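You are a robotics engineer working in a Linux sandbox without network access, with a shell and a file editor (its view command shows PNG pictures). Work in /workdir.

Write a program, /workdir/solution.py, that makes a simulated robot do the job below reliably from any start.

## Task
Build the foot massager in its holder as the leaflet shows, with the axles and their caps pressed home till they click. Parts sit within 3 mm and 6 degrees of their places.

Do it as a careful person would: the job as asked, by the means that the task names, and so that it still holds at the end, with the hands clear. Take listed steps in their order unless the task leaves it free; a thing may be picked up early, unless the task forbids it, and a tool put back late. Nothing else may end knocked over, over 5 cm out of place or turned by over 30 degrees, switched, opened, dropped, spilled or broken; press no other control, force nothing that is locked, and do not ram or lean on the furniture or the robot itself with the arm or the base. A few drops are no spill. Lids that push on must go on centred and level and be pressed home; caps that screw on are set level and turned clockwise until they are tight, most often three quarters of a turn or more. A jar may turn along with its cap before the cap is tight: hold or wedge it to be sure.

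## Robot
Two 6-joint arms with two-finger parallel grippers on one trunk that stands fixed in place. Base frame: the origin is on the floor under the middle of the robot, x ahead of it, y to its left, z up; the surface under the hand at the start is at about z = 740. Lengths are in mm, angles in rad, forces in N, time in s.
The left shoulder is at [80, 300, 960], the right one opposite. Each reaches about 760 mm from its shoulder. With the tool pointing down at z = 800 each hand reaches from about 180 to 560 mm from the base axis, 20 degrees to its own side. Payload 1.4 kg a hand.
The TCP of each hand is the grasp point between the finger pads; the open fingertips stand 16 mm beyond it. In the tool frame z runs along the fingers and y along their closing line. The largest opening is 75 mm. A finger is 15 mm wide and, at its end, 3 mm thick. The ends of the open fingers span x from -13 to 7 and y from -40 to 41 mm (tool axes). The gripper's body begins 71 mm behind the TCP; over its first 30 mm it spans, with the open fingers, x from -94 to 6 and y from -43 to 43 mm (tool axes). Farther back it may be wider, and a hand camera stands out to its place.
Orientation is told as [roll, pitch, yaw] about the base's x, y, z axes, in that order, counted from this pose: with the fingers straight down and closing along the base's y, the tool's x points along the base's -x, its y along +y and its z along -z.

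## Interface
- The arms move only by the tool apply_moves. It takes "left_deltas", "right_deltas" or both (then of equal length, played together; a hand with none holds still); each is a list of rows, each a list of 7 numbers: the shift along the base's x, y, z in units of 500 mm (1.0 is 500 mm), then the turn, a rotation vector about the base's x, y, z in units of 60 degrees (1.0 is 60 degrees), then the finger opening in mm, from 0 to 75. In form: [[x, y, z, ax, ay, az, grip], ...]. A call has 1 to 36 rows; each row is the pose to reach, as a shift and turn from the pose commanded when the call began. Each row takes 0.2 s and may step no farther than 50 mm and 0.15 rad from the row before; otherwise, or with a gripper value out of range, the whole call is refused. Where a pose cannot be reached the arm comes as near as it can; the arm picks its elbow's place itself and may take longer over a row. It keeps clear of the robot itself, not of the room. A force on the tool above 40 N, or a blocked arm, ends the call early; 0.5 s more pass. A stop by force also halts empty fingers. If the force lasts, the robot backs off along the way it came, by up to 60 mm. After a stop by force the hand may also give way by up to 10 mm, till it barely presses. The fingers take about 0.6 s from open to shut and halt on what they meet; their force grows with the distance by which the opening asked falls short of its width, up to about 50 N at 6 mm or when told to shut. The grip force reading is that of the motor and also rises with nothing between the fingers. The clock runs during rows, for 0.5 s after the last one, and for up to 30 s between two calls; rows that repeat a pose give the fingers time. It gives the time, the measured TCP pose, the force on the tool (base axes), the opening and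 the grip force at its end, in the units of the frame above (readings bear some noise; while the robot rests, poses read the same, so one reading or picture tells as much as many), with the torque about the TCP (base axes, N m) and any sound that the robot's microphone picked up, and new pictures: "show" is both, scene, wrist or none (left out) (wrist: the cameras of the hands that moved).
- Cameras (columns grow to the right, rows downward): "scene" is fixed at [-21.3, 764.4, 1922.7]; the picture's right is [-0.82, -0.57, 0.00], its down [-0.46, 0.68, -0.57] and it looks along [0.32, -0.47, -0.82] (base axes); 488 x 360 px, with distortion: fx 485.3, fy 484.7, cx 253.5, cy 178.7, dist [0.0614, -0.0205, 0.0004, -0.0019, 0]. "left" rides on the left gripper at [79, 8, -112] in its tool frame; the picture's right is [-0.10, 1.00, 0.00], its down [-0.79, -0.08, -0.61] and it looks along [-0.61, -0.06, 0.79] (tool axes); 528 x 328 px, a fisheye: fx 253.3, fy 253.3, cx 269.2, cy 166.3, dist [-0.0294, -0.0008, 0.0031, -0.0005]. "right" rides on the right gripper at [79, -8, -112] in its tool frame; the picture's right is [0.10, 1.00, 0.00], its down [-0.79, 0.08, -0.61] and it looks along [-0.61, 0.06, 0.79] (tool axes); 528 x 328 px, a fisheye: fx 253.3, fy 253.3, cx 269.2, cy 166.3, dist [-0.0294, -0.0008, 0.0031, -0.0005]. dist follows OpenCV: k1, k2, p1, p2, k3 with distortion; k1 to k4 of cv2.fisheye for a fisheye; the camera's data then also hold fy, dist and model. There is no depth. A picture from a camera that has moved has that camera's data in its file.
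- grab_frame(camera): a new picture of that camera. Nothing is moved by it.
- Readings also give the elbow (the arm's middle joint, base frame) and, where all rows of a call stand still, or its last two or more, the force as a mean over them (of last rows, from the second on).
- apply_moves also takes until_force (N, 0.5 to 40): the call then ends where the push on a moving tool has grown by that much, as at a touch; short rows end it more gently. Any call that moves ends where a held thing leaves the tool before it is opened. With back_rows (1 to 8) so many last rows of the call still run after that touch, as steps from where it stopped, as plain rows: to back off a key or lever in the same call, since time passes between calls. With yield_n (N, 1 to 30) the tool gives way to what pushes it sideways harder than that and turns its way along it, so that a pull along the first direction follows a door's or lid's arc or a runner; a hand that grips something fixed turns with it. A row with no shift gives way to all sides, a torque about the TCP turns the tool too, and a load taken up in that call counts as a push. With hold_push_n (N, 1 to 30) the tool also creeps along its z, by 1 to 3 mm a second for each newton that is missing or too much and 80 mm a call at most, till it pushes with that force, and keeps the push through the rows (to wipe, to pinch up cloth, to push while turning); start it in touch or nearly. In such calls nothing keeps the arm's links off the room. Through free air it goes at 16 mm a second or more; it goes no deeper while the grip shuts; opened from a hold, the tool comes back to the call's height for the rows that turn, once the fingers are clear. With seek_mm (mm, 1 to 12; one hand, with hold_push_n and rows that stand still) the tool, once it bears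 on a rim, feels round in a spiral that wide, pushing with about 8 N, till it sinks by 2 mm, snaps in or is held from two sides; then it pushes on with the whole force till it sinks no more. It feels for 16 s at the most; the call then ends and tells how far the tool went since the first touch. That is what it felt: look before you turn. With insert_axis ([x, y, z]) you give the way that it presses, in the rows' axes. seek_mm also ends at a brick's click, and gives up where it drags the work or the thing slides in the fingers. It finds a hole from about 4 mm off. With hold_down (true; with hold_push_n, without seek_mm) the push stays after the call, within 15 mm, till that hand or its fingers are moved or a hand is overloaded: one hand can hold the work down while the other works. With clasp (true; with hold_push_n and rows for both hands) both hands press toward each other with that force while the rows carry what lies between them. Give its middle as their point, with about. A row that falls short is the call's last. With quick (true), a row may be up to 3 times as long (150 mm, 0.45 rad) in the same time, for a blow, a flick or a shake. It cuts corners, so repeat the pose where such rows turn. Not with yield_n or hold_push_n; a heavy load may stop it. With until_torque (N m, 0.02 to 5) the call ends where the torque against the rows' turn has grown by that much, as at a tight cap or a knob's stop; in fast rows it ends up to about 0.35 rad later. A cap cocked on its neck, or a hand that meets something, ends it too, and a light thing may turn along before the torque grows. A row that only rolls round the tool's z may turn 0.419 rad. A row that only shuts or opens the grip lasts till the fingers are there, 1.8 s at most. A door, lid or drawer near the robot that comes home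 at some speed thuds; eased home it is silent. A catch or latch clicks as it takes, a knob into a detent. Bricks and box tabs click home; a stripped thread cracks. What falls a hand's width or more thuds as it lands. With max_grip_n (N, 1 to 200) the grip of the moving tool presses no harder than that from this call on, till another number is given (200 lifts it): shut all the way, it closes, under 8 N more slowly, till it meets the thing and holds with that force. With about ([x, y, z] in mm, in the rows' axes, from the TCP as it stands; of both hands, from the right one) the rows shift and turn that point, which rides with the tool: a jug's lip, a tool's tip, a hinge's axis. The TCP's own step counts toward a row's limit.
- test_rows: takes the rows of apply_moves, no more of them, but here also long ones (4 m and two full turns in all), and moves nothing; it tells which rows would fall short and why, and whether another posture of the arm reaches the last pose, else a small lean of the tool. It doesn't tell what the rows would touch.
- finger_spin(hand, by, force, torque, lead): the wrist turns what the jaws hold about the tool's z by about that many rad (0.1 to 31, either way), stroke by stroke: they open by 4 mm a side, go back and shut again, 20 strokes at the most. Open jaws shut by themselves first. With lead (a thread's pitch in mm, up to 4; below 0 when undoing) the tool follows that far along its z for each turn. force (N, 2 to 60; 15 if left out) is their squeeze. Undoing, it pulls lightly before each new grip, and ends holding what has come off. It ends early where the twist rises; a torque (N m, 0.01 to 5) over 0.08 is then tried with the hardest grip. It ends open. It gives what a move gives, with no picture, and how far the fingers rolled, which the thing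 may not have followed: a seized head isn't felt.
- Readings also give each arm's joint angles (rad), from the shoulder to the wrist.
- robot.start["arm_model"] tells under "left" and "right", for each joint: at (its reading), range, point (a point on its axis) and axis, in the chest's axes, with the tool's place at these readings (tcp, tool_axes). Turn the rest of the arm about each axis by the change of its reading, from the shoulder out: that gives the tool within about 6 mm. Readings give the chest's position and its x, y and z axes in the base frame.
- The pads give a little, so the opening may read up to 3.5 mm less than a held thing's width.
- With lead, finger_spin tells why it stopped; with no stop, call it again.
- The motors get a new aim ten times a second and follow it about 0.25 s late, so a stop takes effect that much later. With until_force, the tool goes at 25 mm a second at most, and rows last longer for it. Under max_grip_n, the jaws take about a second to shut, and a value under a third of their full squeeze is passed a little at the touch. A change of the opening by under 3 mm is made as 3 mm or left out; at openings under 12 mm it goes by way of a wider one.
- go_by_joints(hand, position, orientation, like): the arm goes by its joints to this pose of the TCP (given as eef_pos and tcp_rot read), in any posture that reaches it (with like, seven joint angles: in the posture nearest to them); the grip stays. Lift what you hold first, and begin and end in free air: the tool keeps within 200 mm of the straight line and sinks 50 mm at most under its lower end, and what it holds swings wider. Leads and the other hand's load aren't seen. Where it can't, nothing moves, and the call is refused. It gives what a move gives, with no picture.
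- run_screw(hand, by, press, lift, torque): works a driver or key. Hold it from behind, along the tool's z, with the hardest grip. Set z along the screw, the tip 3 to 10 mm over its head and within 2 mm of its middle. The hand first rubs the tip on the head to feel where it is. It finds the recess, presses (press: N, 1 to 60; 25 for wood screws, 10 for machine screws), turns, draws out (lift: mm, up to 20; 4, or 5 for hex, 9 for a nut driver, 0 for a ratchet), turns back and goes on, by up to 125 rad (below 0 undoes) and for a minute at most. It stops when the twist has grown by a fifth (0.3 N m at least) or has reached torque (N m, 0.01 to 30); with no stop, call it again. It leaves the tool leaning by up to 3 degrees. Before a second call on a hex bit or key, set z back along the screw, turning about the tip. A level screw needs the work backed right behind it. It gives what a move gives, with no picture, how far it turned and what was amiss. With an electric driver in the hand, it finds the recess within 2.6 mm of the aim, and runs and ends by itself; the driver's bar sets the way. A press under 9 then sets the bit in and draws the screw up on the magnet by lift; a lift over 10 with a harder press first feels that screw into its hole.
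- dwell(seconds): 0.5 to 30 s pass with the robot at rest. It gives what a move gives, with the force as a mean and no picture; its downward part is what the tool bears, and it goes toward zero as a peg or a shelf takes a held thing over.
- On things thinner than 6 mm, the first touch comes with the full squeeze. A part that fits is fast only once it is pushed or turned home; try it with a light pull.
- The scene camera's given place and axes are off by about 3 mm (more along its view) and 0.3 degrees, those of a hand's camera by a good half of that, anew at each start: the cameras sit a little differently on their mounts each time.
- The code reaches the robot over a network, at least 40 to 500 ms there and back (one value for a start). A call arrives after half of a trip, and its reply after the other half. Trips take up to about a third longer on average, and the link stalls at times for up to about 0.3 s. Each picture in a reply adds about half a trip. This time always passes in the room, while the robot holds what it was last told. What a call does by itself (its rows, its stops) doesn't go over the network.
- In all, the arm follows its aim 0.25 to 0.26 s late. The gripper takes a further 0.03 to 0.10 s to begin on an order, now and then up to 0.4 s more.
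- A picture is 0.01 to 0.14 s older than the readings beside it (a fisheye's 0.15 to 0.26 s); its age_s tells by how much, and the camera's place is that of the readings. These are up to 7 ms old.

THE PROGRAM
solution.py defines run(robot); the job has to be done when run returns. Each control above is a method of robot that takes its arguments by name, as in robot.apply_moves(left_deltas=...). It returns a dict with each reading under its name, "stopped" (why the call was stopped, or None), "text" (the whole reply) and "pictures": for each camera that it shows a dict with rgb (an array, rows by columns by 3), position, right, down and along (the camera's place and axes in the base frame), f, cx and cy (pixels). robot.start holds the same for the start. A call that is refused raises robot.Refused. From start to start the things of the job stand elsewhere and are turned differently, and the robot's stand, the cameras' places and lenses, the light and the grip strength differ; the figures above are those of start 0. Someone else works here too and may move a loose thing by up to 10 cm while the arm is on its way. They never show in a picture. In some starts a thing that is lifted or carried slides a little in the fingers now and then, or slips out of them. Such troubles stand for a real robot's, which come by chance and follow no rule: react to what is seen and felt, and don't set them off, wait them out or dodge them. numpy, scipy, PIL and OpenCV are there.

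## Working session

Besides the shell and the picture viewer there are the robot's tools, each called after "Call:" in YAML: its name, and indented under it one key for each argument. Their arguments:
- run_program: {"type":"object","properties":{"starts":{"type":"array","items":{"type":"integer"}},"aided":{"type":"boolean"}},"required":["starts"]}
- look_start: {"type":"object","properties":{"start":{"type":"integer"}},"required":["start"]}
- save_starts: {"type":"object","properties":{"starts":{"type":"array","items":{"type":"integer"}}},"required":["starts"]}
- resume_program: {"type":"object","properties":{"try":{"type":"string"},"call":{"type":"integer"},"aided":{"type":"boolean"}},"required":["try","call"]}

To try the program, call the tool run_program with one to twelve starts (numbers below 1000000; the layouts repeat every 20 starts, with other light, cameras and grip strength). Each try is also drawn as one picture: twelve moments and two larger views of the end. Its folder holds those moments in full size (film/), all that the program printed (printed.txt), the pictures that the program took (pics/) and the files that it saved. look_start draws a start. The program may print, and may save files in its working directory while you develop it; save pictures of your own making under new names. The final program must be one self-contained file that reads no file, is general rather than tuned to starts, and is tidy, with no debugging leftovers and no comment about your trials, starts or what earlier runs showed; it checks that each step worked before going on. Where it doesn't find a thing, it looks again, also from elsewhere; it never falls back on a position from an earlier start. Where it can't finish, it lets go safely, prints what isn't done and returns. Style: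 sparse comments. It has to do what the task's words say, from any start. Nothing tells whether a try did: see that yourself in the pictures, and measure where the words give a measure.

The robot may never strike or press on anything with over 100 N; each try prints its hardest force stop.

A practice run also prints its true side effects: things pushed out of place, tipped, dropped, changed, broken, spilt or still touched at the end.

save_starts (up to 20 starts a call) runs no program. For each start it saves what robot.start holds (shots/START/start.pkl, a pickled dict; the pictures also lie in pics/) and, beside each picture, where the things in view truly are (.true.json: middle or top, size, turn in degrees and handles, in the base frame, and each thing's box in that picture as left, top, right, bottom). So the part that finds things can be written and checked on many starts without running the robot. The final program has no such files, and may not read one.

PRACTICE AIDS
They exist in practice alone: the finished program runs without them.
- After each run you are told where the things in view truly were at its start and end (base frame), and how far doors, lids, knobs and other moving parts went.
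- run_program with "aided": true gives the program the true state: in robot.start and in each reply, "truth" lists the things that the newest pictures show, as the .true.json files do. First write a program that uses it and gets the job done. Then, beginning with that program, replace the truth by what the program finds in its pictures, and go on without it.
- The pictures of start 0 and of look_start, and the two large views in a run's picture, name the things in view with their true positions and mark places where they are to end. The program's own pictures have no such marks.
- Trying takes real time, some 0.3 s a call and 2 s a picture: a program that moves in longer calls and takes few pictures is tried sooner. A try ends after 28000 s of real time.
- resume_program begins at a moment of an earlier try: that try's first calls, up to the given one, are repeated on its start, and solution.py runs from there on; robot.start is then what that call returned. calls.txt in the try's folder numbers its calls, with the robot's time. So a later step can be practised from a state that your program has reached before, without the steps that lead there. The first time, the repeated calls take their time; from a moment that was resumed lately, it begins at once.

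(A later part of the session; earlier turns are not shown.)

```bash
cd /workdir && cat src/10_geometry.py src/20_shapes.py src/30_camera.py src/40_kinematics.py
```

```text
"""Builds the foot massager: axles, rollers, rail, rollers, end board and caps, as the leaflet shows."""
import functools
import itertools

import cv2
import numpy as np
from scipy.spatial.distance import cdist
from scipy.spatial.transform import Rotation

TABLE = 740.0
UP = np.array([0.0, 0.0, 1.0])
DOWN = np.diag([-1.0, 1.0, -1.0])


class Trouble(Exception):
    """A step did not work."""


class Blocked(Trouble):
    """An arm finds no free way."""


def norm(v):
    return np.linalg.norm(v, axis=-1)


def unit(v):
    return v / (norm(v)[..., None] + 1e-12)


def turn(axis, angle):
    c, s = np.cos(angle), np.sin(angle)
    rot = np.zeros(np.shape(angle) + (3, 3))
    i, j = (axis + 1) % 3, (axis + 2) % 3
    rot[..., axis, axis] = 1
    rot[..., i, i] = rot[..., j, j] = c
    rot[..., j, i], rot[..., i, j] = s, -s
    return rot


def spin(vector):
    return Rotation.from_rotvec(vector).as_matrix()


def pose(place, rot=np.eye(3)):
    place = np.asarray(place, float)
    out = np.zeros(np.broadcast_shapes(place.shape[:-1], rot.shape[:-2]) + (4, 4))
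    out[..., :3, :3], out[..., :3, 3], out[..., 3, 3] = rot, place, 1
    return out


def inverse(frame):
    return np.linalg.inv(frame)


def carry(frame, points):
    return np.asarray(points, float) @ np.swapaxes(frame[..., :3, :3], -1, -2) + (
        frame[..., None, :3, 3] if frame.ndim > 2 else frame[:3, 3])


def bump(frame, step):
    """The frame shifted by step[:3] and turned about its own origin by step[3:]."""
    step = np.asarray(step, float)
    return pose(frame[..., :3, 3] + step[..., :3], spin(step[..., 3:]) @ frame[..., :3, :3])


def shifted(frame, shift):
    return pose(frame[..., :3, 3] + shift, frame[..., :3, :3])


def gap(frame, other):
    """The step that bumps other onto frame."""
    rot = frame[..., :3, :3] @ np.swapaxes(other[..., :3, :3], -1, -2)
    return np.concatenate([frame[..., :3, 3] - other[..., :3, 3], Rotation.from_matrix(rot).as_rotvec()], -1)


def standing(x, y, yaw=0.0, z=TABLE):
    return pose(np.stack(np.broadcast_arrays(x, y, z), -1), turn(2, yaw))


def heading(frame):
    return np.arctan2(frame[..., 1, 0], frame[..., 0, 0])


def lean(frame):
    return np.degrees(np.arccos(np.clip(frame[..., 2, 2], -1, 1)))


def tool(yaw, tilt):
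    """Fingers leaning from straight down toward the heading yaw by tilt, their closing line level."""
    return turn(2, yaw) @ turn(1, -np.radians(tilt)) @ DOWN


def grid(*axes):
    return np.array(list(itertools.product(*axes)), float)


def lathe(profile, n=32):
    a = np.arange(n) * 2 * np.pi / n
    return np.vstack([np.c_[r * np.cos(a), r * np.sin(a), np.full(n, z)] for r, z in profile])


def slab(length, width, bottom, top, corner):
    a = np.concatenate([np.linspace(0.001, 1.57, 5) + k * np.pi / 2 for k in range(4)])
    way = np.c_[np.cos(a), np.sin(a)]
    rim = np.sign(way) * [length / 2 - corner, width / 2 - corner] + corner * way
    return np.vstack([np.c_[rim, np.full(len(rim), z)] for z in (bottom, top)])


# Each kind has its origin in the middle of its underside. A block is (half length, half width, corner, bottom, top).
PITCH, STAND_PITCH = 46.0, 48.0
BASE_TOP, AXLE_LENGTH, AXLE_DEPTH = 23.7, 224.0, 14.0
LEAFLET_SLOPE = pose([0, 0, 0], turn(1, -np.radians(61)))


class Kind:
    def __init__(self, name, family, hulls, block, holes=(), colour="wood"):
        self.name, self.family, self.hulls, self.block, self.colour = name, family, hulls, block, colour
        self.holes = [lathe([(radius, z)]) + [x, 0, 0] for x, z, radius in holes]
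        self.height = block[4]


def three_holes(z, radius):
    return [(k * PITCH, z, radius) for k in (-1, 0, 1)]


RIBBED = Kind("ribbed roller", "roller", [lathe([(15.5, 0.6), (18.9, 3.8), (18.9, 38.0), (15.5, 41.6)])],
              (19, 19, 19, 0, 42), [(0, 40.5, 5.5)])
KNOBBED = Kind("knobbed roller", "roller", [lathe([(15.3, 0.4), (18.0, 5.0), (18.0, 37.0), (15.3, 41.6)])],
               (19, 19, 19, 0, 42), [(0, 40.7, 5.5)])
END = Kind("end board", "board", [slab(150.3, 50.2, 0, 17.8, 8)], (75, 25, 8, 0, 18), three_holes(17.7, 5.3))
RAIL = Kind("middle rail", "board", [slab(150.3, 50.2, 0, 13.8, 8)], (75, 25, 8, 0, 14), three_holes(13.8, 5.2))
CAP = Kind("cap", "cap", [lathe([(10.3, 0), (10.9, 1), (10.9, 9.5), (9.5, 12.7), (5.5, 14)])],
           (11, 11, 11, 0, 14), colour="red")
AXLE = Kind("axle", "axle", [lathe([(3.3, 0), (5, 2), (5, AXLE_LENGTH - 2), (3.3, AXLE_LENGTH)])],
            (5, 5, 5, 0, AXLE_LENGTH))
HOLDER = Kind("holder", "holder", [slab(209.1, 94.8, 0, 5.6, 0.5), slab(150, 50, 6, BASE_TOP, 8)],
              (105, 48, 1, 0, 24), three_holes(BASE_TOP, 5.1))
STAND = Kind("axle stand", "stand", [slab(149.5, 79.8, 0, 39.7, 2)], (75, 40, 1, 0, 40))
LEAFLET = Kind("leaflet", "leaflet", [grid((1, 298.5), (-211, 211), (0,))], (300, 213, 1, -60, 2), colour="white")
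STOCK, SURPLUS = {"holder": 1, "stand": 1, "board": 2, "roller": 12, "cap": 3, "axle": 3}, 3
ANY_WAY = standing(0, 0, np.radians(np.arange(0, 180, 5)), 0)
UPRIGHT = [(HOLDER, standing(0, 0, np.radians([86, 90, 94]), 0)), (STAND, ANY_WAY), (END, ANY_WAY),
           (RIBBED, ANY_WAY[:1]), (CAP, ANY_WAY[:1])]
SHADES = {"roller": (KNOBBED, RIBBED), "board": (RAIL, END)}

# The robot's shelf, trunk and shoulders.
FIXTURES = [(pose([40, 0, 800]), (124, 444, 1, 0, 58)), (pose([0, 0, 800]), (45, 45, 45, 0, 900)),
            (pose([60, 300, 800]), (62, 62, 62, 0, 215)), (pose([60, -300, 800]), (62, 62, 62, 0, 215))]


def shelved(eye, rays):
    """Whether the rays from eye meet the robot's shelf."""
    ends = [(corner - eye) / (rays + 1e-9) for corner in ([-84, -444, 800], [166, 444, 860])]
    return np.minimum(*ends).max(-1).clip(0) < np.maximum(*ends).min(-1)


def hand_hulls(opening):
    """Fingers and gripper body in the tool frame."""
    hulls = [grid((-94, 8), (-46, 46), (-101, -66))]
    for side in (-1, 1):
        tip, waist, root = (grid((x, 7), (side * opening / 2, side * (opening / 2 + thick)), depths)
                            for x, thick, depths in ((-9, 3, (16,)), (-25, 8, (-12,)), (-92, 30, (-56, -68))))
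        hulls += [np.vstack([tip, waist]), np.vstack([waist, root])]
    return hulls


@functools.lru_cache(None)
def hand_balls(opening, sign):
    """Spheres (x, y, z, radius) that cover the hand in the tool frame."""
    balls = []
    for z, far, radius in ((13.5, -9, 2.5), (9, -11, 2.5), (4, -14, 3), (-2, -18, 3.5), (-9, -23, 4.5), (-18, -33, 6),
                           (-29, -48, 8), (-42, -66, 11), (-56, -90, 14)):
        for x in np.linspace(far + radius, 7 - radius, int((7 - far) / radius / 1.5)):
            balls += [(x, side * (opening / 2 + radius), z, radius) for side in (-1, 1)]
    balls += [(x, y, -80, 15) for x in np.linspace(-81, -7, 6) for y in np.linspace(-32, 32, 5)]
    balls += [(-72, y, -105, 22) for y in (-20, 0, 20)] + [(-44, 0, z, 33) for z in (-105, -130, -155, -180)]
    balls += [(x, -8 * sign, -123, 8) for x in range(-5, 80, 12)] + [(87, -8 * sign, -122, 18)]
    return np.array(balls)


def kind_balls(kind):
    half, width, _, bottom, top = kind.block
    if kind.family == "board":
        points, radius = grid(np.linspace(-66, 66, 12), np.linspace(-16, 16, 4), (top / 2,)), 9
    else:
        radius = min(width, top / 2)
        points = grid((0,), (0,), np.linspace(radius, top - radius, int(top / radius / 1.5)))
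        if kind is CAP:
            points = lathe([(4, 7)], 6)
    return np.c_[points, np.full(len(points), radius)]


def block_distance(points, block):
    half, width, corner, bottom, top = block
    flat = np.abs(points[..., :2]) - [half - corner, width - corner]
    side = norm(np.maximum(flat, 0)) + np.minimum(flat.max(-1), 0) - corner
    over = np.abs(points[..., 2] - (top + bottom) / 2) - (top - bottom) / 2
    return np.hypot(np.maximum(side, 0), np.maximum(over, 0)) + np.minimum(np.maximum(side, over), 0)


def outline(hull, eye, spacing):
    """Points along the contour of a convex body seen from eye, and the outward directions there."""
    rays = hull - eye
    along = unit(rays.mean(0))
    u = unit(np.cross(along, [0.3, 0.5, 0.81]))
    flat = rays @ np.c_[u, np.cross(along, u)] / np.maximum(rays @ along, 1)[:, None]
    order = cv2.convexHull((flat * 1000).astype(np.float32), returnPoints=False)[:, 0]
    order = np.r_[order, order[0]]
    way = np.r_[0, np.cumsum(norm(np.diff(unit(rays[order]), axis=0)))]
    marks = np.linspace(0, way[-1], max(10, int(way[-1] / spacing)), endpoint=False)

    def at(s):
        return np.stack([np.interp(s % way[-1], way, hull[order, k]) for k in range(3)], 1)

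    points = at(marks)
    outward = unit(np.cross(at(marks + 0.003) - at(marks - 0.003), points - eye))
    return points, outward * np.sign(np.sum(outward * (points - hull.mean(0))))


class View:
    """One picture: its lens, its place on its mount and its pixels sorted by colour."""

    def __init__(self, picture, mount, offset):
        self.mount, self.offset, self.frame = mount, offset, None
        self.focal = np.array([picture["f"], picture.get("fy", picture["f"])])
        self.centre = np.array([picture["cx"], picture["cy"]])
        self.dist = np.r_[picture.get("dist", []), np.zeros(5)]
        self.fisheye = picture.get("model") == "fisheye"
        rgb = np.asarray(picture["rgb"], np.float32)
        self.shape = rgb.shape[:2]
        cloth = rgb[rgb[..., 2] > rgb[..., 0] + 4]
        cloth = np.median(cloth, 0) if len(cloth) > 2000 else np.array([76.0, 88.0, 101.0])
        balance = np.array([66.0, 86.0, 106.0]) / cloth
        self.rgb = rgb * np.clip(balance / balance[1], [0.78, 1, 1], [1, 1, 1.2]).astype(np.float32)
        self.light = self.rgb.mean(2)
        self.warmth = self.rgb[..., 0] - self.rgb[..., 2]
        red, green, blue = cv2.split(cv2.GaussianBlur(self.rgb, (0, 0), 0.7))
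        warm = (red - blue) / (red + blue + 12)
        rows, cols = np.indices(self.shape)
        self.valid = np.hypot(cols - self.centre[0], rows - self.centre[1]) < (262 if self.fisheye else 1e4)
        glare = rgb[..., 0] > 190
        self.blue = (warm < -0.09) & ~glare & self.valid
        self.wood = (warm > 0.11) & self.valid
        self.red = self.wood & (red - green > 0.25 * (red + green + 12))
        self.white = ~self.blue & (warm < 0.15) & (green > 0.9 * cloth[1]) & self.valid

    @property
    def eye(self):
        return self.frame[:3, 3]

    def project(self, points):
        v = (points - self.eye) @ self.frame[:3, :3]
        k = self.dist
        if self.fisheye:
            r = np.hypot(v[..., 0], v[..., 1]) + 1e-9
            t = np.minimum(np.arctan2(r, v[..., 2]), 1.6)
            s = t * t
            flat = v[..., :2] * (t * (1 + s * (k[0] + s * (k[1] + s * (k[2] + s * k[3])))) / r)[..., None]
        else:
            x, y = np.moveaxis(np.clip(v[..., :2] / np.maximum(v[..., 2:], 1), -1.2, 1.2), -1, 0)
            s = x * x + y * y
            g = 1 + s * (k[0] + s * (k[1] + s * k[4]))
            flat = np.stack([x * g + 2 * k[2] * x * y + k[3] * (s + 2 * x * x),
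                             y * g + 2 * k[3] * x * y + k[2] * (s + 2 * y * y)], -1)
        return flat * self.focal + self.centre

    def rays(self, pixels):
        aim = np.array(pixels, float)
        for _ in range(4):
            flat = (aim - self.centre) / self.focal
            t = norm(flat)[..., None] + 1e-9
            rays = np.concatenate([flat * np.sin(t) / t, np.cos(t)] if self.fisheye else [flat, t / t], -1)
            rays = rays @ self.frame[:3, :3].T
            aim += pixels - self.project(self.eye + 100 * rays)
        return rays

    def on_plane(self, pixels, z):
        rays = self.rays(pixels)
        return self.eye + rays * (z - self.eye[2]) / np.minimum(rays[..., 2:], -1e-3)

    def shelf(self):
        coarse = np.stack(np.meshgrid(np.arange(3.5, self.shape[1], 8), np.arange(3.5, self.shape[0], 8)), -1)
        hidden = cv2.dilate(shelved(self.eye, self.rays(coarse)).astype(np.uint8), np.ones((2, 2)))
        return cv2.resize(hidden, self.shape[::-1], interpolation=cv2.INTER_NEAREST)

    def pick(self, image, pixels, outside=0):
        col, row = np.moveaxis(np.rint(pixels).astype(int), -1, 0)
        within = (col >= 0) & (row >= 0) & (col < self.shape[1]) & (row < self.shape[0])
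        return np.where(within, image[row * within, col * within], outside)

    @staticmethod
    def smooth(image, pixels):
        pixels = pixels.astype(np.float32)
        return cv2.remap(image, pixels[..., 0], pixels[..., 1], cv2.INTER_LINEAR, borderMode=cv2.BORDER_REPLICATE)

    def covers(self, hull):
        middle = hull.mean(0)
        size = norm(hull - middle).max() / norm(middle - self.eye) * self.focal[0] * 1.3
        if unit(middle - self.eye) @ self.frame[:3, 2] < 0.05:
            return False
        return bool(np.all(np.abs(self.project(middle) - self.centre) < self.centre + size + 20))

    def paint(self, image, hull, value, grow=0):
        rim = np.rint(self.project(outline(hull, self.eye, 0.012)[0]) * 8).astype(np.int32)
        cv2.fillPoly(image, [rim], value, shift=3)
        if grow:
            cv2.polylines(image, [rim], True, value, 2 * grow + 1, shift=3)

    def edges(self, pixels, normals, reach, look):
        """Along each normal, the offset of the best edge of that look, and whether there is one."""
        steps = np.arange(-int(reach) - 3, int(reach) + 3.1, 0.5)
        line = pixels[:, None] + steps[None, :, None] * normals[:, None]
        across = np.c_[-normals[:, 1], normals[:, 0]][:, None]
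        light, warmth = (sum(self.smooth(image, line + k * across) for k in (-0.8, 0, 0.8)) / 3
                         for image in (self.light, self.warmth))
        rise = light[:, 7:-3] - light[:, 3:-7]
        fall = warmth[:, 3:-7] - warmth[:, 7:-3]
        inner, outer, steps = line[:, :-10], line[:, 10:], steps[5:-5]
        if look == "hole":
            strength = rise
            fits = (rise > 0.2 * light[:, 10:]) & (self.pick(self.wood, outer) > 0)
        elif look == "white":
            strength = -rise
            fits = (self.pick(self.white, inner) > 0) & (self.pick(self.blue, outer) > 0)
        else:
            strength = np.hypot(np.maximum(fall, 0), 0.45 * rise)
            own = self.red if look == "red" else self.wood
            fits = (self.pick(own, inner) > 0) & (self.pick(own | ~self.valid, outer, 1) == 0)
        a, b, c = strength[:, :-2], strength[:, 1:-1], strength[:, 2:]
        worth = (fits[:, 1:-1] & (b >= a) & (b >= c) & (b > 6)) * b * np.exp(-0.5 * (steps[1:-1] / reach) ** 2)
        best = np.arange(len(worth)), worth.argmax(1)
        fine = 0.25 * (a[best] - c[best]) / np.minimum(a[best] - 2 * b[best] + c[best], -1e-6)
        return steps[1:-1][best[1]] + np.clip(fine, -0.3, 0.3), worth[best] > 0


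JOINT_LOW = np.array([-2.583, -1.536, 0.40, -1.536, 0.035, -2.059])
JOINT_HIGH = np.array([3.019, 2.059, 3.054, 1.536, 3.107, 2.059])
JOINT_STIFFNESS = np.array([80.0, 80.0, 80.0, 10.0, 10.0, 10.0])
UPPER_ARM, FOREARM, WRIST, HAND = 264.0, np.array([245.0, 0, 60]), 74.0, np.array([44.0, 0, 166.3])

# What the motors do not tell: joint zeros, tool place and turn, base place and tilt, sag, and play.
FAULT_MEAN = np.r_[np.zeros(17), 0, 0, 0.010, 0.015, -0.003, -0.001, -0.001, -0.0035, -0.0035, -0.0035]
FAULT_SPREAD = np.r_[np.full(6, 0.035), np.full(3, 3.0), np.full(3, 0.015), np.full(3, 6.0), 0.015, 0.02,
                     0.002, 0.004, 0.015, 0.015, np.full(6, 0.002)]


class Linkage:
    """The kinematics of one arm, for any number of postures at once."""

    def __init__(self, sign):
        self.sign = sign
        self.base = np.array([60.0, -300.0 * sign, 960.0])
        self.faults = FAULT_MEAN.copy()

    def chain(self, q):
        """The tool pose that the motors read, a point on each joint's axis, and the axes."""
        q, s = np.moveaxis(q, -1, 0), self.sign
        waist = turn(2, s * q[0])
        upper = waist @ turn(1, q[1])
        fore = upper @ turn(1, q[2] - np.pi / 2)
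        wrist = fore @ turn(1, q[3] - np.pi / 2)
        hand = wrist @ turn(0, -s * (q[4] - np.pi / 2))
        rot = hand @ turn(2, -s * q[5]) @ DOWN
        links = [0 * waist[..., 0], 20 * waist[..., 0], UPPER_ARM * upper[..., 2], fore @ FOREARM,
                 -WRIST * wrist[..., 2], 0 * waist[..., 0]]
        points = self.base + np.cumsum(np.stack(links, -2), -2)
        axes = [s * waist[..., 2]] + [waist[..., 1]] * 3 + [-s * wrist[..., 0], -s * hand[..., 2]]
        return pose(points[..., 5, :] + rot @ HAND, rot), points, np.stack(axes, -2)

    def forward(self, q):
        return self.chain(q)[0]

    def jacobian(self, q):
        frame, points, axes = self.chain(q)
        return np.vstack([np.cross(axes, frame[:3, 3] - points).T, axes.T])

    def pushing(self, q, force):
        """What to ask of the soft joints so that the tool, held up at q, bears straight down with this force."""
        frame, points, axes = self.chain(q)
        return q - force * np.cross(axes, frame[..., None, :3, 3] - points)[..., 2] / 1000 / JOINT_STIFFNESS

    def backward(self, frame):
        rot = frame[..., :3, :3]
        w = frame[..., :3, 3] - rot @ HAND - self.base
        waist = np.arctan2(w[..., 1], w[..., 0])
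        m = turn(2, -waist) @ rot @ DOWN
        pitch = np.arctan2(m[..., 0, 2], m[..., 2, 2])
        out, high = norm(w[..., :2]) - 20 + WRIST * np.sin(pitch), w[..., 2] + WRIST * np.cos(pitch)
        fore = norm(FOREARM)
        bend = np.arccos(np.clip((out ** 2 + high ** 2 - UPPER_ARM ** 2 - fore ** 2) / (2 * UPPER_ARM * fore), -1, 1))
        shoulder = np.arctan2(out, high) - np.arctan2(fore * np.sin(bend), UPPER_ARM + fore * np.cos(bend))
        elbow = bend + np.arctan2(FOREARM[2], FOREARM[0])
        return np.stack([self.sign * waist, shoulder, elbow, pitch + np.pi - shoulder - elbow,
                         np.pi / 2 + self.sign * np.arcsin(np.clip(m[..., 1, 2], -1, 1)),
                         -self.sign * np.arctan2(m[..., 1, 0], m[..., 1, 1])], -1)

    def weight(self, q):
        """The torque of the arm's own weight about each joint."""
        frame, points, axes = self.chain(q)
        masses = ((1.3, points[..., 1:3, :].mean(-2), 2), (1.0, points[..., 2:4, :].mean(-2), 3),
                  (0.45, points[..., 3, :], 3), (0.4, points[..., 4, :], 4),
                  (0.75, points[..., 4, :] + 70 * frame[..., :3, 2], 6))
        return sum((np.cross(at[..., None, :] - points, -9.81e-3 * mass * UP) * axes).sum(-1) * (np.arange(6) < joints)
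                   for mass, at, joints in masses)

    def truly(self, q, play=0.0, faults=None):
        """Where the tool truly is at these readings; play tells the way that each joint last went."""
        f = self.faults if faults is None else faults
        sag = np.zeros(f.shape[:-1] + (6,))
        sag[..., 1:5] = f[..., 17:21]
        frame = self.forward(q + f[..., :6] + sag * self.weight(q) + f[..., 21:] * play)
        footing = pose(self.base + f[..., 12:15], turn(0, f[..., 15]) @ turn(1, f[..., 16])) @ pose(-self.base)
        return footing @ frame @ pose(f[..., 6:9], spin(f[..., 9:12]))

    def posture(self, frame, play=0.0):
        """The readings at which the tool truly has this pose."""
        q = aim = self.backward(frame)
        for _ in range(4):
            q = q + aim - self.backward(self.truly(q, play))
        return q

    @staticmethod
    def leeway(q):
        return np.minimum(q - JOINT_LOW, JOINT_HIGH - q).min(-1)
```

```bash
cd /workdir && cat src/50_map.py src/60_arm.py
```

```text
def lever(arm):
    """Carries a step (shift, turn) of a body over to a point of it that lies arm away."""
    out = np.eye(6)
    out[:3, 3:] = np.cross(arm, np.eye(3))
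    return out


def search(score, covariance, first=3000):
    """The step with the best score, by rounds of ever narrower draws."""
    draw = np.random.default_rng(1)
    root = np.linalg.cholesky(covariance + 1e-12 * np.eye(len(covariance)))
    steps = np.zeros((1, len(root)))
    for count, scale in ((first, 1.2), (600, 0.35), (400, 0.18), (300, 0.09), (200, 0.05)):
        tries = steps[draw.integers(len(steps), size=count)] + scale * draw.normal(size=(count, len(root)))
        steps = np.vstack([steps, tries])
        worth = score(steps @ root.T) - 0.004 * norm(steps) ** 2
        steps = steps[np.argsort(-worth)[:12]]
    return root @ steps[0], worth.max()


class Thing:
    """A rigid body whose pose is kept relative to its parent: the room, another thing or a hand."""

    def __init__(self, kind, local, parent=None):
        self.kind, self.local, self.parent = kind, local, parent
        self.index, self.shade, self.support, self.clash, self.seen = None, 0.0, 0.0, 0.0, 0

    @property
    def frame(self):
        return self.parent.frame @ self.local if self.parent else self.local

    @property
    def place(self):
        return self.frame[:3, 3]

    def hulls(self):
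        frame = self.frame
        return [carry(frame, hull) for hull in self.kind.hulls]

    def nudge(self, step):
        self.local = bump(self.local, step)

    def slope(self, size):
        rows = np.eye(size)[self.index]
        if self.parent:
            base = self.parent.frame
            rows = np.kron(np.eye(2), base[:3, :3]) @ rows + lever(self.place - base[:3, 3]) @ self.parent.slope(size)
        return rows


class Map:
    """The things, the scene camera and the faults of the arms, estimated together from outlines in pictures."""

    def __init__(self):
        self.bodies, self.things, self.arms, self.doubt = [], [], [], np.zeros((0, 0))
        self.racked, self.stand_heading = [-1, 0, 1], 0.0

    def add(self, body, spread):
        body.index = len(self.doubt) + np.arange(len(spread))
        self.doubt = np.pad(self.doubt, (0, len(spread)))
        self.loosen(body, spread)
        self.bodies.append(body)
        if getattr(body, "kind", None):
            self.things.append(body)
        return body

    def remove(self, thing):
        children = [other for other in self.things if other.parent is thing]
        if thing.kind is STAND:
            self.racked = [round(axle.local[0, 3] / STAND_PITCH) for axle in children]
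            self.stand_heading = heading(thing.frame)
        for child in children:
            self.remove(child)
        keep = np.setdiff1d(np.arange(len(self.doubt)), thing.index)
        self.doubt = self.doubt[np.ix_(keep, keep)]
        self.bodies.remove(thing)
        self.things.remove(thing)
        for body in self.bodies:
            body.index = np.searchsorted(keep, body.index)

    def loosen(self, body, spread):
        self.doubt[body.index, body.index] += np.square(spread)

    def fade(self, index, share):
        self.doubt[index] *= share
        self.doubt[:, index] *= share

    def put(self, thing, parent, local, spread):
        thing.parent, thing.local = parent, local
        self.fade(thing.index, 0)
        self.loosen(thing, spread)

    def hand_over(self, thing, parent):
        size, frame = len(self.doubt), thing.frame
        before = thing.slope(size)
        thing.parent, thing.local = parent, inverse(parent.frame) @ frame if parent else frame
        after = thing.slope(size)
        own = after[:, thing.index].copy()
        after[:, thing.index] = 0
        change = np.eye(size)
        change[thing.index] = own.T @ (before - after)
        self.doubt = change @ self.doubt @ change.T

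    def of(self, family):
        return [thing for thing in self.things if thing.kind.family == family]

    def relative(self, body, other):
        """How the pose of body as seen from other depends on the estimate."""
        size = len(self.doubt)
        return body.slope(size) - lever(body.frame[:3, 3] - other.frame[:3, 3]) @ other.slope(size)

    def nudge(self, step):
        for body in self.bodies:
            body.nudge(step[body.index])

    def stage(self, view):
        """Draws what the view should show: how many bodies cover each pixel, and where the robot hides them."""
        view.frame = view.mount.frame @ view.offset
        view.things = [thing for thing in self.things if view.covers(thing.hulls()[0])]
        view.crowd, view.robot = np.zeros(view.shape, np.uint8), view.shelf()
        for thing in view.things:
            for hull in thing.hulls() if thing.kind is not LEAFLET else ():
                layer = np.zeros(view.shape, np.uint8)
                view.paint(layer, hull, 1)
                view.crowd += layer
        for arm in self.arms:
            for hull in arm.hulls(arm is view.mount):
                if view.covers(hull):
                    view.paint(view.robot, hull, 1, grow=2)

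    def contour(self, view, thing):
        """Points of the thing's outline and holes that are open to view, with their outward directions."""
        frame, held = thing.frame, thing.parent is view.mount
        parts = [(hull, thing.kind.colour) for hull in thing.hulls()]
        if unit(view.eye - thing.place) @ frame[:3, 2] > 0.35:
            parts += [(carry(frame, hole), "hole") for hole in thing.kind.holes]
        for hull, look in parts:
            points, outward = outline(hull, view.eye, (1.5 if look == "hole" else 3.0) / view.focal[0])
            pixels = view.project(points)
            normals = unit(view.project(points + 0.1 * outward) - pixels)
            inner, outer = pixels - 2 * normals, pixels + 2.5 * normals
            clear = view.pick(view.valid, inner) & view.pick(view.valid, outer) > 0
            clear &= held | (view.pick(view.robot, pixels) == 0)
            if look == "hole":
                clear &= held | (view.pick(view.crowd, pixels) <= len(thing.kind.hulls))
                clear &= np.ptp(pixels, axis=0).max() > 6
            else:
                clear &= (view.pick(view.crowd, outer) == 0) & (view.pick(view.crowd, inner) <= 1)
            if clear.sum() > 3:
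                yield look, points[clear], outward[clear], pixels[clear], normals[clear]

    def vagueness(self, mount):
        """How the pose of a camera's mount beside the holder depends on the estimate, and its covariance."""
        holders = self.of("holder")
        rows = self.relative(mount, holders[0]) if holders else mount.slope(len(self.doubt))
        return rows, rows @ self.doubt @ rows.T

    def register(self, view):
        """A first, rough turn and shift of a camera whose pose is too vague for outlines to be traced."""
        things = [thing for thing in view.things if thing.parent not in self.arms and thing.kind not in (LEAFLET, AXLE)]
        rows, vague = self.vagueness(view.mount)
        if not things or np.trace(vague[3:, 3:]) < 0.015 ** 2:
            return None
        inner, outer = [], []
        for thing in things:
            points, outward = outline(thing.hulls()[0], view.eye, 0.04)
            margin = min(0.02 * norm(thing.place - view.eye), thing.kind.block[1] / 2)
            inner.append(points - margin * outward)
            outer.append(points + margin * outward)
        inner, outer = np.vstack(inner), np.vstack(outer)
        image = cv2.GaussianBlur(view.wood.astype(np.float32) - view.blue, (0, 0), 2.5)
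        mount = view.mount.frame

        def score(steps):
            back = mount @ inverse(bump(mount, steps))
            within, beside = (view.pick(image, view.project(carry(back, points))) for points in (inner, outer))
            return (np.minimum(within, 0) + np.maximum(within, 0) * np.maximum(-beside, 0) * 2).mean(1)

        step, _ = search(score, vague)
        return rows, step

    def trace(self, view, thing, doubt, slack):
        """The offsets of the thing's edges in the view from where they are expected, and their slopes."""
        rows = self.relative(thing, view.mount)
        vague = rows @ doubt @ rows.T
        slopes, offsets, count = [], [], 0
        for look, points, outward, pixels, normals in self.contour(view, thing):
            pull = np.stack([((view.project(points + 0.1 * way) - pixels) * normals).sum(1) * 10
                             for way in np.eye(3)], 1)
            slope = np.c_[pull, np.cross(points - thing.place, pull)]
            reach = min(2.5 * np.sqrt(np.einsum("ni,ij,nj->n", slope, vague, slope).mean()) + slack, 14)
            offset, found = view.edges(pixels, normals, reach if thing.seen else min(reach, slack + 2), look)
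            slopes.append(np.c_[slope, np.eye(2)[int(look == "hole")] + 0 * pixels][found])
            offsets.append(offset[found])
            count += len(found)
        return (rows, np.vstack(slopes), np.concatenate(offsets), count) if count else None

    def fit(self, views, only=None):
        size = len(self.doubt)
        prior, doubt, total = self.doubt, self.doubt, np.zeros(size)
        for view in views:
            self.stage(view)
            rough = self.register(view) if view.mount in self.arms and not only else None
            if rough:
                rows, step = rough
                gain = doubt @ rows.T @ inverse(rows @ doubt @ rows.T + np.diag([4, 4, 4, 1e-4, 1e-4, 1e-4]) / 100)
                self.nudge(gain @ step)
                total = total + gain @ step
                doubt = doubt - 0.9 * gain @ rows @ doubt
        for slack in (3.0, 3.0, 2.2, 1.8):
            traces = []
            for view in views:
                self.stage(view)
                traces += [(view, thing, self.trace(view, thing, doubt, slack))
                           for thing in view.things if not only or thing in only]
            traces = [(view, thing, *found) for view, thing, found in traces if found and len(found[2]) > 3]
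            step = np.zeros(size)
            for scale in (2 * slack, slack, slack / 2, slack / 3):
                info, pull = np.zeros((size, size)), np.zeros(size)
                for view, thing, rows, slope, offset, _ in traces:
                    weight = 4 / (1 + ((offset - slope[:, :6] @ (rows @ step)) / scale) ** 2) ** 2
                    a, b = slope.T * weight @ slope, slope.T * weight @ offset
                    pixel = norm(thing.place - view.eye) / view.focal[0]
                    shift = np.hypot(0.12, 0.2 * pixel)
                    flaws = np.r_[np.full(3, shift), np.full(3, shift / max(thing.kind.block)), 0.4, 0.5]
                    share = np.eye(8) - a @ inverse(a + np.diag(flaws ** -2.0))
                    used = np.flatnonzero(rows.any(0))
                    info[np.ix_(used, used)] += rows[:, used].T @ (share @ a)[:6, :6] @ rows[:, used]
                    pull += rows.T @ (share @ b)[:6]
                doubt = np.linalg.solve(np.eye(size) + prior @ info, prior)
                step = doubt @ (pull + info @ total) - total
            self.nudge(step)
            total += step
        self.doubt = (doubt + doubt.T) / 2
        for thing in only or self.things:
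            thing.support, thing.clash = 0.0, 0.0
        for view, thing, rows, slope, offset, count in traces:
            close = np.sum(np.abs(offset - slope[:, :6] @ (rows @ step)) < 1.3)
            thing.support = max(thing.support, close / max(count, 12))
        for view in views:
            self.stage(view)
            for thing in view.things:
                if not only or thing in only:
                    self.judge(view, thing)

    @staticmethod
    def bare(view, thing, margin):
        """The share of the thing's outline, taken margin pixels inside, at which the view shows the table cloth."""
        hull = thing.hulls()[0]
        if not view.covers(hull):
            return None
        points, outward = outline(hull, view.eye, 3.0 / view.focal[0])
        pixel = norm(thing.place - view.eye) / view.focal[0]
        inner = view.project(points - min(margin * pixel, thing.kind.block[1]) * outward)
        clear = view.pick(view.valid, inner) > 0
        if thing.parent is not view.mount:
            clear &= view.pick(view.robot, inner) == 0
        return view.pick(view.blue, inner[clear]).mean() if clear.sum() >= max(6, 0.3 * len(clear)) else None

    def judge(self, view, thing):
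        """Notes how far the picture gainsays the thing, and whether it is of light or dark wood."""
        bare = self.bare(view, thing, 2.5)
        if bare is None:
            return
        thing.clash = max(thing.clash, bare)
        thing.seen += thing.support > 0.4
        if thing.kind.family in SHADES and not thing.parent and bare < 0.15 and unit(view.eye - thing.place)[2] > 0.6:
            points, outward = outline(thing.hulls()[0], view.eye, 2.0 / view.focal[0])
            top = thing.hulls()[0].mean(0)
            top[2] = 2 * top[2] - TABLE
            face = top + (points - top) * [0.55, 0.55, 0]
            inner, outer = view.project(face), view.project(points + 12 * outward)
            clear = (view.pick(view.blue | ~view.valid, inner, 1) == 0) & (view.pick(view.robot, inner) == 0)
            own = view.pick(view.light, inner)[clear & (view.pick(view.crowd, inner) == 1)]
            cloth = view.pick(view.light, outer)[view.pick(view.blue, outer) > 0]
            if len(own) > 5 and len(cloth) > 5:
                vote = np.log(np.percentile(own, 60) / np.percentile(cloth, 70) / 1.3)
                thing.votes = getattr(thing, 'votes', []) + [round(vote, 2)]
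                thing.shade += np.clip(vote, -0.3, 0.3)
                thing.kind = SHADES[thing.kind.family][int(thing.shade > 0)]

    def detect(self, views, patterns):
        """Adds what lies on the table in one of the views, is not known yet and is gainsaid by none of them."""
        found, added = [], []
        for view in views:
            self.stage(view)
            found += [(worth, kind, frame, view) for worth, kind, frame in self.sightings(view, patterns)]
        for worth, kind, frame, view in sorted(found, key=lambda entry: -entry[0]):
            if kind is STAND and np.cos(heading(frame) - self.stand_heading) < 0:
                frame = frame @ standing(0, 0, np.pi, 0)
            thing = Thing(kind, frame)
            middle = kind.hulls[0].mean(0)
            core = carry(frame, middle + (kind.hulls[0][::3] - middle) * [[[0.2]], [[0.5]], [[0.8]]]).reshape(-1, 3)
            if (len(self.of(kind.family)) >= STOCK[kind.family] + SURPLUS * (kind not in (HOLDER, STAND))
                    or np.mean(view.pick(view.crowd, view.project(core)) > 0) > 0.5
                    or any(block_distance(carry(inverse(other.frame), core), other.kind.block).min() < 0
                           for other in self.things if other.parent not in self.arms)
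                    or any((self.bare(other, thing, 5) or 0) > 0.5 for other in views)):
                continue
            added.append(self.add(thing, [60, 60, 0.15, 0.002, 0.002, 0.2]))
            for k in self.racked if kind is STAND else ():
                added.append(self.add(Thing(AXLE, pose([k * STAND_PITCH, 0, 8]), thing), [0.7, 0.7, 0.2, 0.015, 0.015, 0]))
            for other in views:
                self.stage(other)
        return added

    def sightings(self, view, patterns):
        known = cv2.dilate(view.crowd, np.ones((3, 3), np.uint8))
        for leaflet in self.of("leaflet"):
            view.paint(known, leaflet.hulls()[0], 1)
        for colour, own in (("wood", view.wood & ~view.red), ("red", view.red)):
            free = (cv2.dilate(own.astype(np.uint8), np.ones((3, 3), np.uint8)) > 0) & ~view.blue & (known == 0)
            count, labels = cv2.connectedComponents(cv2.morphologyEx(free.astype(np.uint8), cv2.MORPH_OPEN, np.ones((3, 3))))
            for label in range(1, count):
                pixels = np.argwhere(labels == label)[:, ::-1]
                spots = view.on_plane(pixels, TABLE + 12)
                near = (spots[:, 0] > 140) & (spots[:, 0] < 760) & (np.abs(spots[:, 1]) < 760)
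                near &= unit(view.eye - spots)[:, 2] > 0.45
                for kind, rests in patterns if near.sum() > 8 else ():
                    if kind.colour == colour:
                        yield from self.match(view, kind, rests, pixels[near], spots[near].mean(0), free)

    @staticmethod
    def match(view, kind, rests, pixels, spot, free):
        """Slides the outline of the kind, in each of its resting poses, over a patch of pixels."""
        middle = kind.hulls[0].mean(0)
        for rest in rests:
            centre = carry(rest, middle)
            frame = shifted(rest, np.r_[spot[:2] - centre[:2], TABLE])
            points, outward = outline(carry(frame, kind.hulls[0]), view.eye, 0.004)
            rim = view.project(points)
            area = cv2.contourArea(rim.astype(np.float32))
            if len(pixels) < 0.2 * area:
                return
            some = np.linspace(0, len(rim), 32, endpoint=False).astype(int)
            normals = unit(view.project(points + 0.1 * outward) - rim)[some]
            rim = rim[some] - view.project(carry(frame, middle))
            margin = min(max(1.6, 0.08 * np.sqrt(area)), 0.2 * norm(rim).min() + 1)
            tries = pixels[(pixels % max(int(margin / 1.4), 1) == 0).all(1)]
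            inner, outer, core = (tries[:, None] + ring for ring in (rim - margin * normals, rim + margin * normals, rim / 2))
            worth = (view.pick(free, inner) * (0.35 + 0.65 * view.pick(view.blue, outer)) - 0.3 * view.pick(free, outer)
                     - view.pick(view.blue, inner) - view.pick(view.blue, core)).mean(1)
            while len(worth) and worth.max() > 0.5:
                best = tries[worth.argmax()]
                at = view.on_plane(best, TABLE + centre[2])
                yield worth.max() + 0.5 * (kind.block[0] > 50), kind, shifted(rest, np.r_[at[:2] - centre[:2], TABLE])
                worth[norm(tries - best) < 0.6 * np.sqrt(area)] = 0

    def find_leaflet(self, view, holder):
        """Looks behind the holder for the white foot and sides of the leaflet on the cloth."""
        foot, side = np.linspace(-200, 200, 15), np.linspace(10, 90, 5)
        inner = carry(LEAFLET_SLOPE, np.vstack([grid((7,), foot, (0,)), grid(side, (-205, 205), (0,))]))
        outer = np.vstack([grid((-8,), foot, (0,)), carry(LEAFLET_SLOPE, grid(side, (-220, 220), (0,)))])
        guess = np.array([holder.place[0] + 220, holder.place[1] + 60, 0])
        white, blue = (cv2.GaussianBlur(mask.astype(np.float32), (0, 0), 1.2) for mask in (view.white, view.blue))

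        def score(steps):
            within, beside = (view.project(carry(standing(*(guess + steps).T), points)) for points in (inner, outer))
            return (view.pick(white, within) * (0.3 + 0.7 * view.pick(blue, beside)) - view.pick(blue, within)).mean(1)

        step, worth = search(score, np.diag([25.0, 70.0, 0.09]) ** 2, 8000)
        if worth > 0.55:
            self.add(Thing(LEAFLET, standing(*(guess + step)) @ LEAFLET_SLOPE), [6, 10, 0.5, 0.002, 0.01, 0.02])
FRICTION = np.array([0.0065, 0.013, 0.0095, 0.016, 0.015, 0.019])
WOBBLE = np.array([0.9, 0.9, 0.9, 0.003, 0.003, 0.003])
SELF_SPAN = np.array([1, 1, 1, 150, 150, 150])


def camera_frame(picture):
    axes = np.array([picture["right"], picture["down"], picture["along"]], float).T
    return pose(picture["position"], Rotation.from_matrix(axes).as_matrix())


class Arm(Linkage):
    """One arm: its readings, where its hand truly is, and rows that lead each joint by its friction."""

    def __init__(self, side, start):
        super().__init__(-1 if side == "left" else 1)
        self.side, self.index, self.load, self.grip = side, None, None, 75.0
        self.play, self.wobble, self.aim, self.sure = np.zeros(6), np.zeros(6), None, True
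        self.stiction = np.tile([1.1, 1.3, 1.5, 1.3, 1.9, 1.1], (2, 1))
        self.read(start)
        self.camera = inverse(self.reading) @ camera_frame(start["pictures"][side])

    def read(self, reply):
        side = self.side
        rot = Rotation.from_euler("xyz", reply[side + "_tcp_rot"]).as_matrix()
        self.width, self.force = reply[side + "_gripper_width"], np.array(reply[side + "_force"], float)
        self.reckon(pose(reply[side + "_eef_pos"], rot @ DOWN), np.delete(reply[side + "_joint angles"], 2))

    def reckon(self, reading, q):
        weight = np.array([6, 6, 6, 2000, 2000, 2000])
        slope = np.vstack([self.jacobian(q) * weight[:, None], 3000 * np.eye(6)])
        self.q = q + np.linalg.lstsq(slope, np.r_[gap(reading, self.forward(q)) * weight, np.zeros(6)], None)[0]
        self.reading, self.aim = reading, self.q.copy() if self.aim is None else self.aim
        self.play = np.clip((self.aim - self.q) / self.drag(self.q), -1, 1)
        self.nudge(np.zeros(len(self.faults) + 6))

    def drag(self, q):
        """How far each moving joint trails its aim."""
        return FRICTION + 0.12 * np.abs(self.weight(q)) / JOINT_STIFFNESS

    def nudge(self, step):
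        self.faults, self.wobble = self.faults + step[:-6], self.wobble + step[-6:]
        self.frame = bump(self.truly(self.q, self.play), self.wobble)
        self.angles = self.q + self.faults[21:] * self.play
        self.rates = None

    def slope(self, size):
        if self.rates is None:
            tries = self.truly(self.q, self.play, self.faults + np.diag(FAULT_SPREAD) * 0.01)
            self.rates = np.c_[gap(tries, self.truly(self.q, self.play)).T / (FAULT_SPREAD * 0.01), np.eye(6)]
        rows = np.zeros((6, size))
        rows[:, self.index] = self.rates
        return rows

    def hulls(self, from_hand):
        """What of the arm may hide things in a picture."""
        hulls = [carry(self.frame, hull) for hull in hand_hulls(self.width)]
        if not from_hand:
            cube = grid(*[(-32, 32)] * 3)
            joints = [*self.chain(self.q)[1][1:5], carry(self.frame, [-44, 0, -100])]
            hulls += [np.vstack([a + cube, b + cube]) for a, b in zip(joints, joints[1:])]
            hulls.append(carry(self.frame, grid((0, 102), (-20, 20), (-137, -107))))
        return hulls

    def balls(self, q, opening, load=None):
        """Centres and radii of spheres that cover the forearm, the hand and its load at these postures."""
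        hand = hand_balls(opening, self.sign)
        if load is not None:
            hand = np.vstack([hand, load])
        joints = self.chain(q)[1]
        links = [joints[..., 2, :] + share * (joints[..., 3, :] - joints[..., 2, :]) for share in np.linspace(0, 1, 7)]
        links = np.stack(links + [joints[..., 3:5, :].mean(-2), joints[..., 4, :]], -2)
        return np.concatenate([links, carry(self.truly(q), hand[:, :3])], -2), np.r_[np.full(9, 52), hand[:, 3]]

    def load_balls(self):
        return gripped(self.load.kind, self.load.local) if self.load else None

    def line(self, goal):
        """Postures along the straight way to the true pose goal."""
        step = gap(goal, self.frame)
        shares = np.linspace(0, 1, int(norm(step * SELF_SPAN) / 5) + 2)[1:, None]
        return self.posture(bump(self.frame, shares * step - self.wobble))

    def aims(self, postures):
        """What to ask of the joints to pass through the postures; a joint that turns back first crosses its play."""
        aims, last, play = [self.aim], self.angles, self.play
        busy = np.abs(postures - last).max(0) > 0.15 * FRICTION
        for q, lead in zip(postures, self.drag(postures) - self.faults[21:]):
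            play = np.where(busy & (np.abs(q - last) > 1e-4), np.sign(q - last), play * busy)
            aims += [last + lead * play, q + lead * play]
            last = q
        return np.array(aims)

    def spaced(self, aims, pace):
        """One aim for each row, at most pace mm apart."""
        frames = self.forward(aims)
        steps = gap(frames[1:], frames[:-1])
        way = np.r_[0, np.cumsum(np.maximum(norm(steps[:, :3]) / pace, norm(steps[:, 3:]) / 0.12) + 1e-9)]
        marks = np.linspace(0, way[-1], int(way[-1]) + 2)[1:]
        return np.stack([np.interp(marks, way, joint) for joint in aims.T], 1)

    def rows(self, aims):
        steps = gap(self.forward(aims), self.forward(self.aim)) / np.repeat([500, np.pi / 3], 3)
        return np.c_[steps, np.full(len(steps), self.grip)].tolist()

    def pulse(self, step):
        """Aims that jolt the joints over their friction by this small step and leave them without strain."""
        way = np.sign(step)
        jolt = way * self.stiction[(way > 0) * 1, range(6)] * self.drag(self.q) + step * [1, 1.6, 1.6, 1.6, 2.2, 2]
        jolt *= min(1, 0.1 / (norm(self.jacobian(self.q)[3:] @ jolt) + 1e-9))
        slow = np.where(np.arange(6) == 0, jolt, step)
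        return self.q + np.array([0 * step, jolt, slow, slow, step])

    def learn(self, step, went):
        short = (np.abs(step) - went * np.sign(step) + 0.002 * (went * np.sign(step) < 0.001)) * (step != 0)
        which = (step > 0) * 1, range(6)
        self.stiction[which] = np.clip(self.stiction[which] + np.clip(0.7 * short / self.drag(self.q), -0.25, 0.25), 0.5, 3)


def gripped(kind, local):
    balls = kind_balls(kind)
    return np.c_[carry(local, balls[:, :3]), balls[:, 3]]
```

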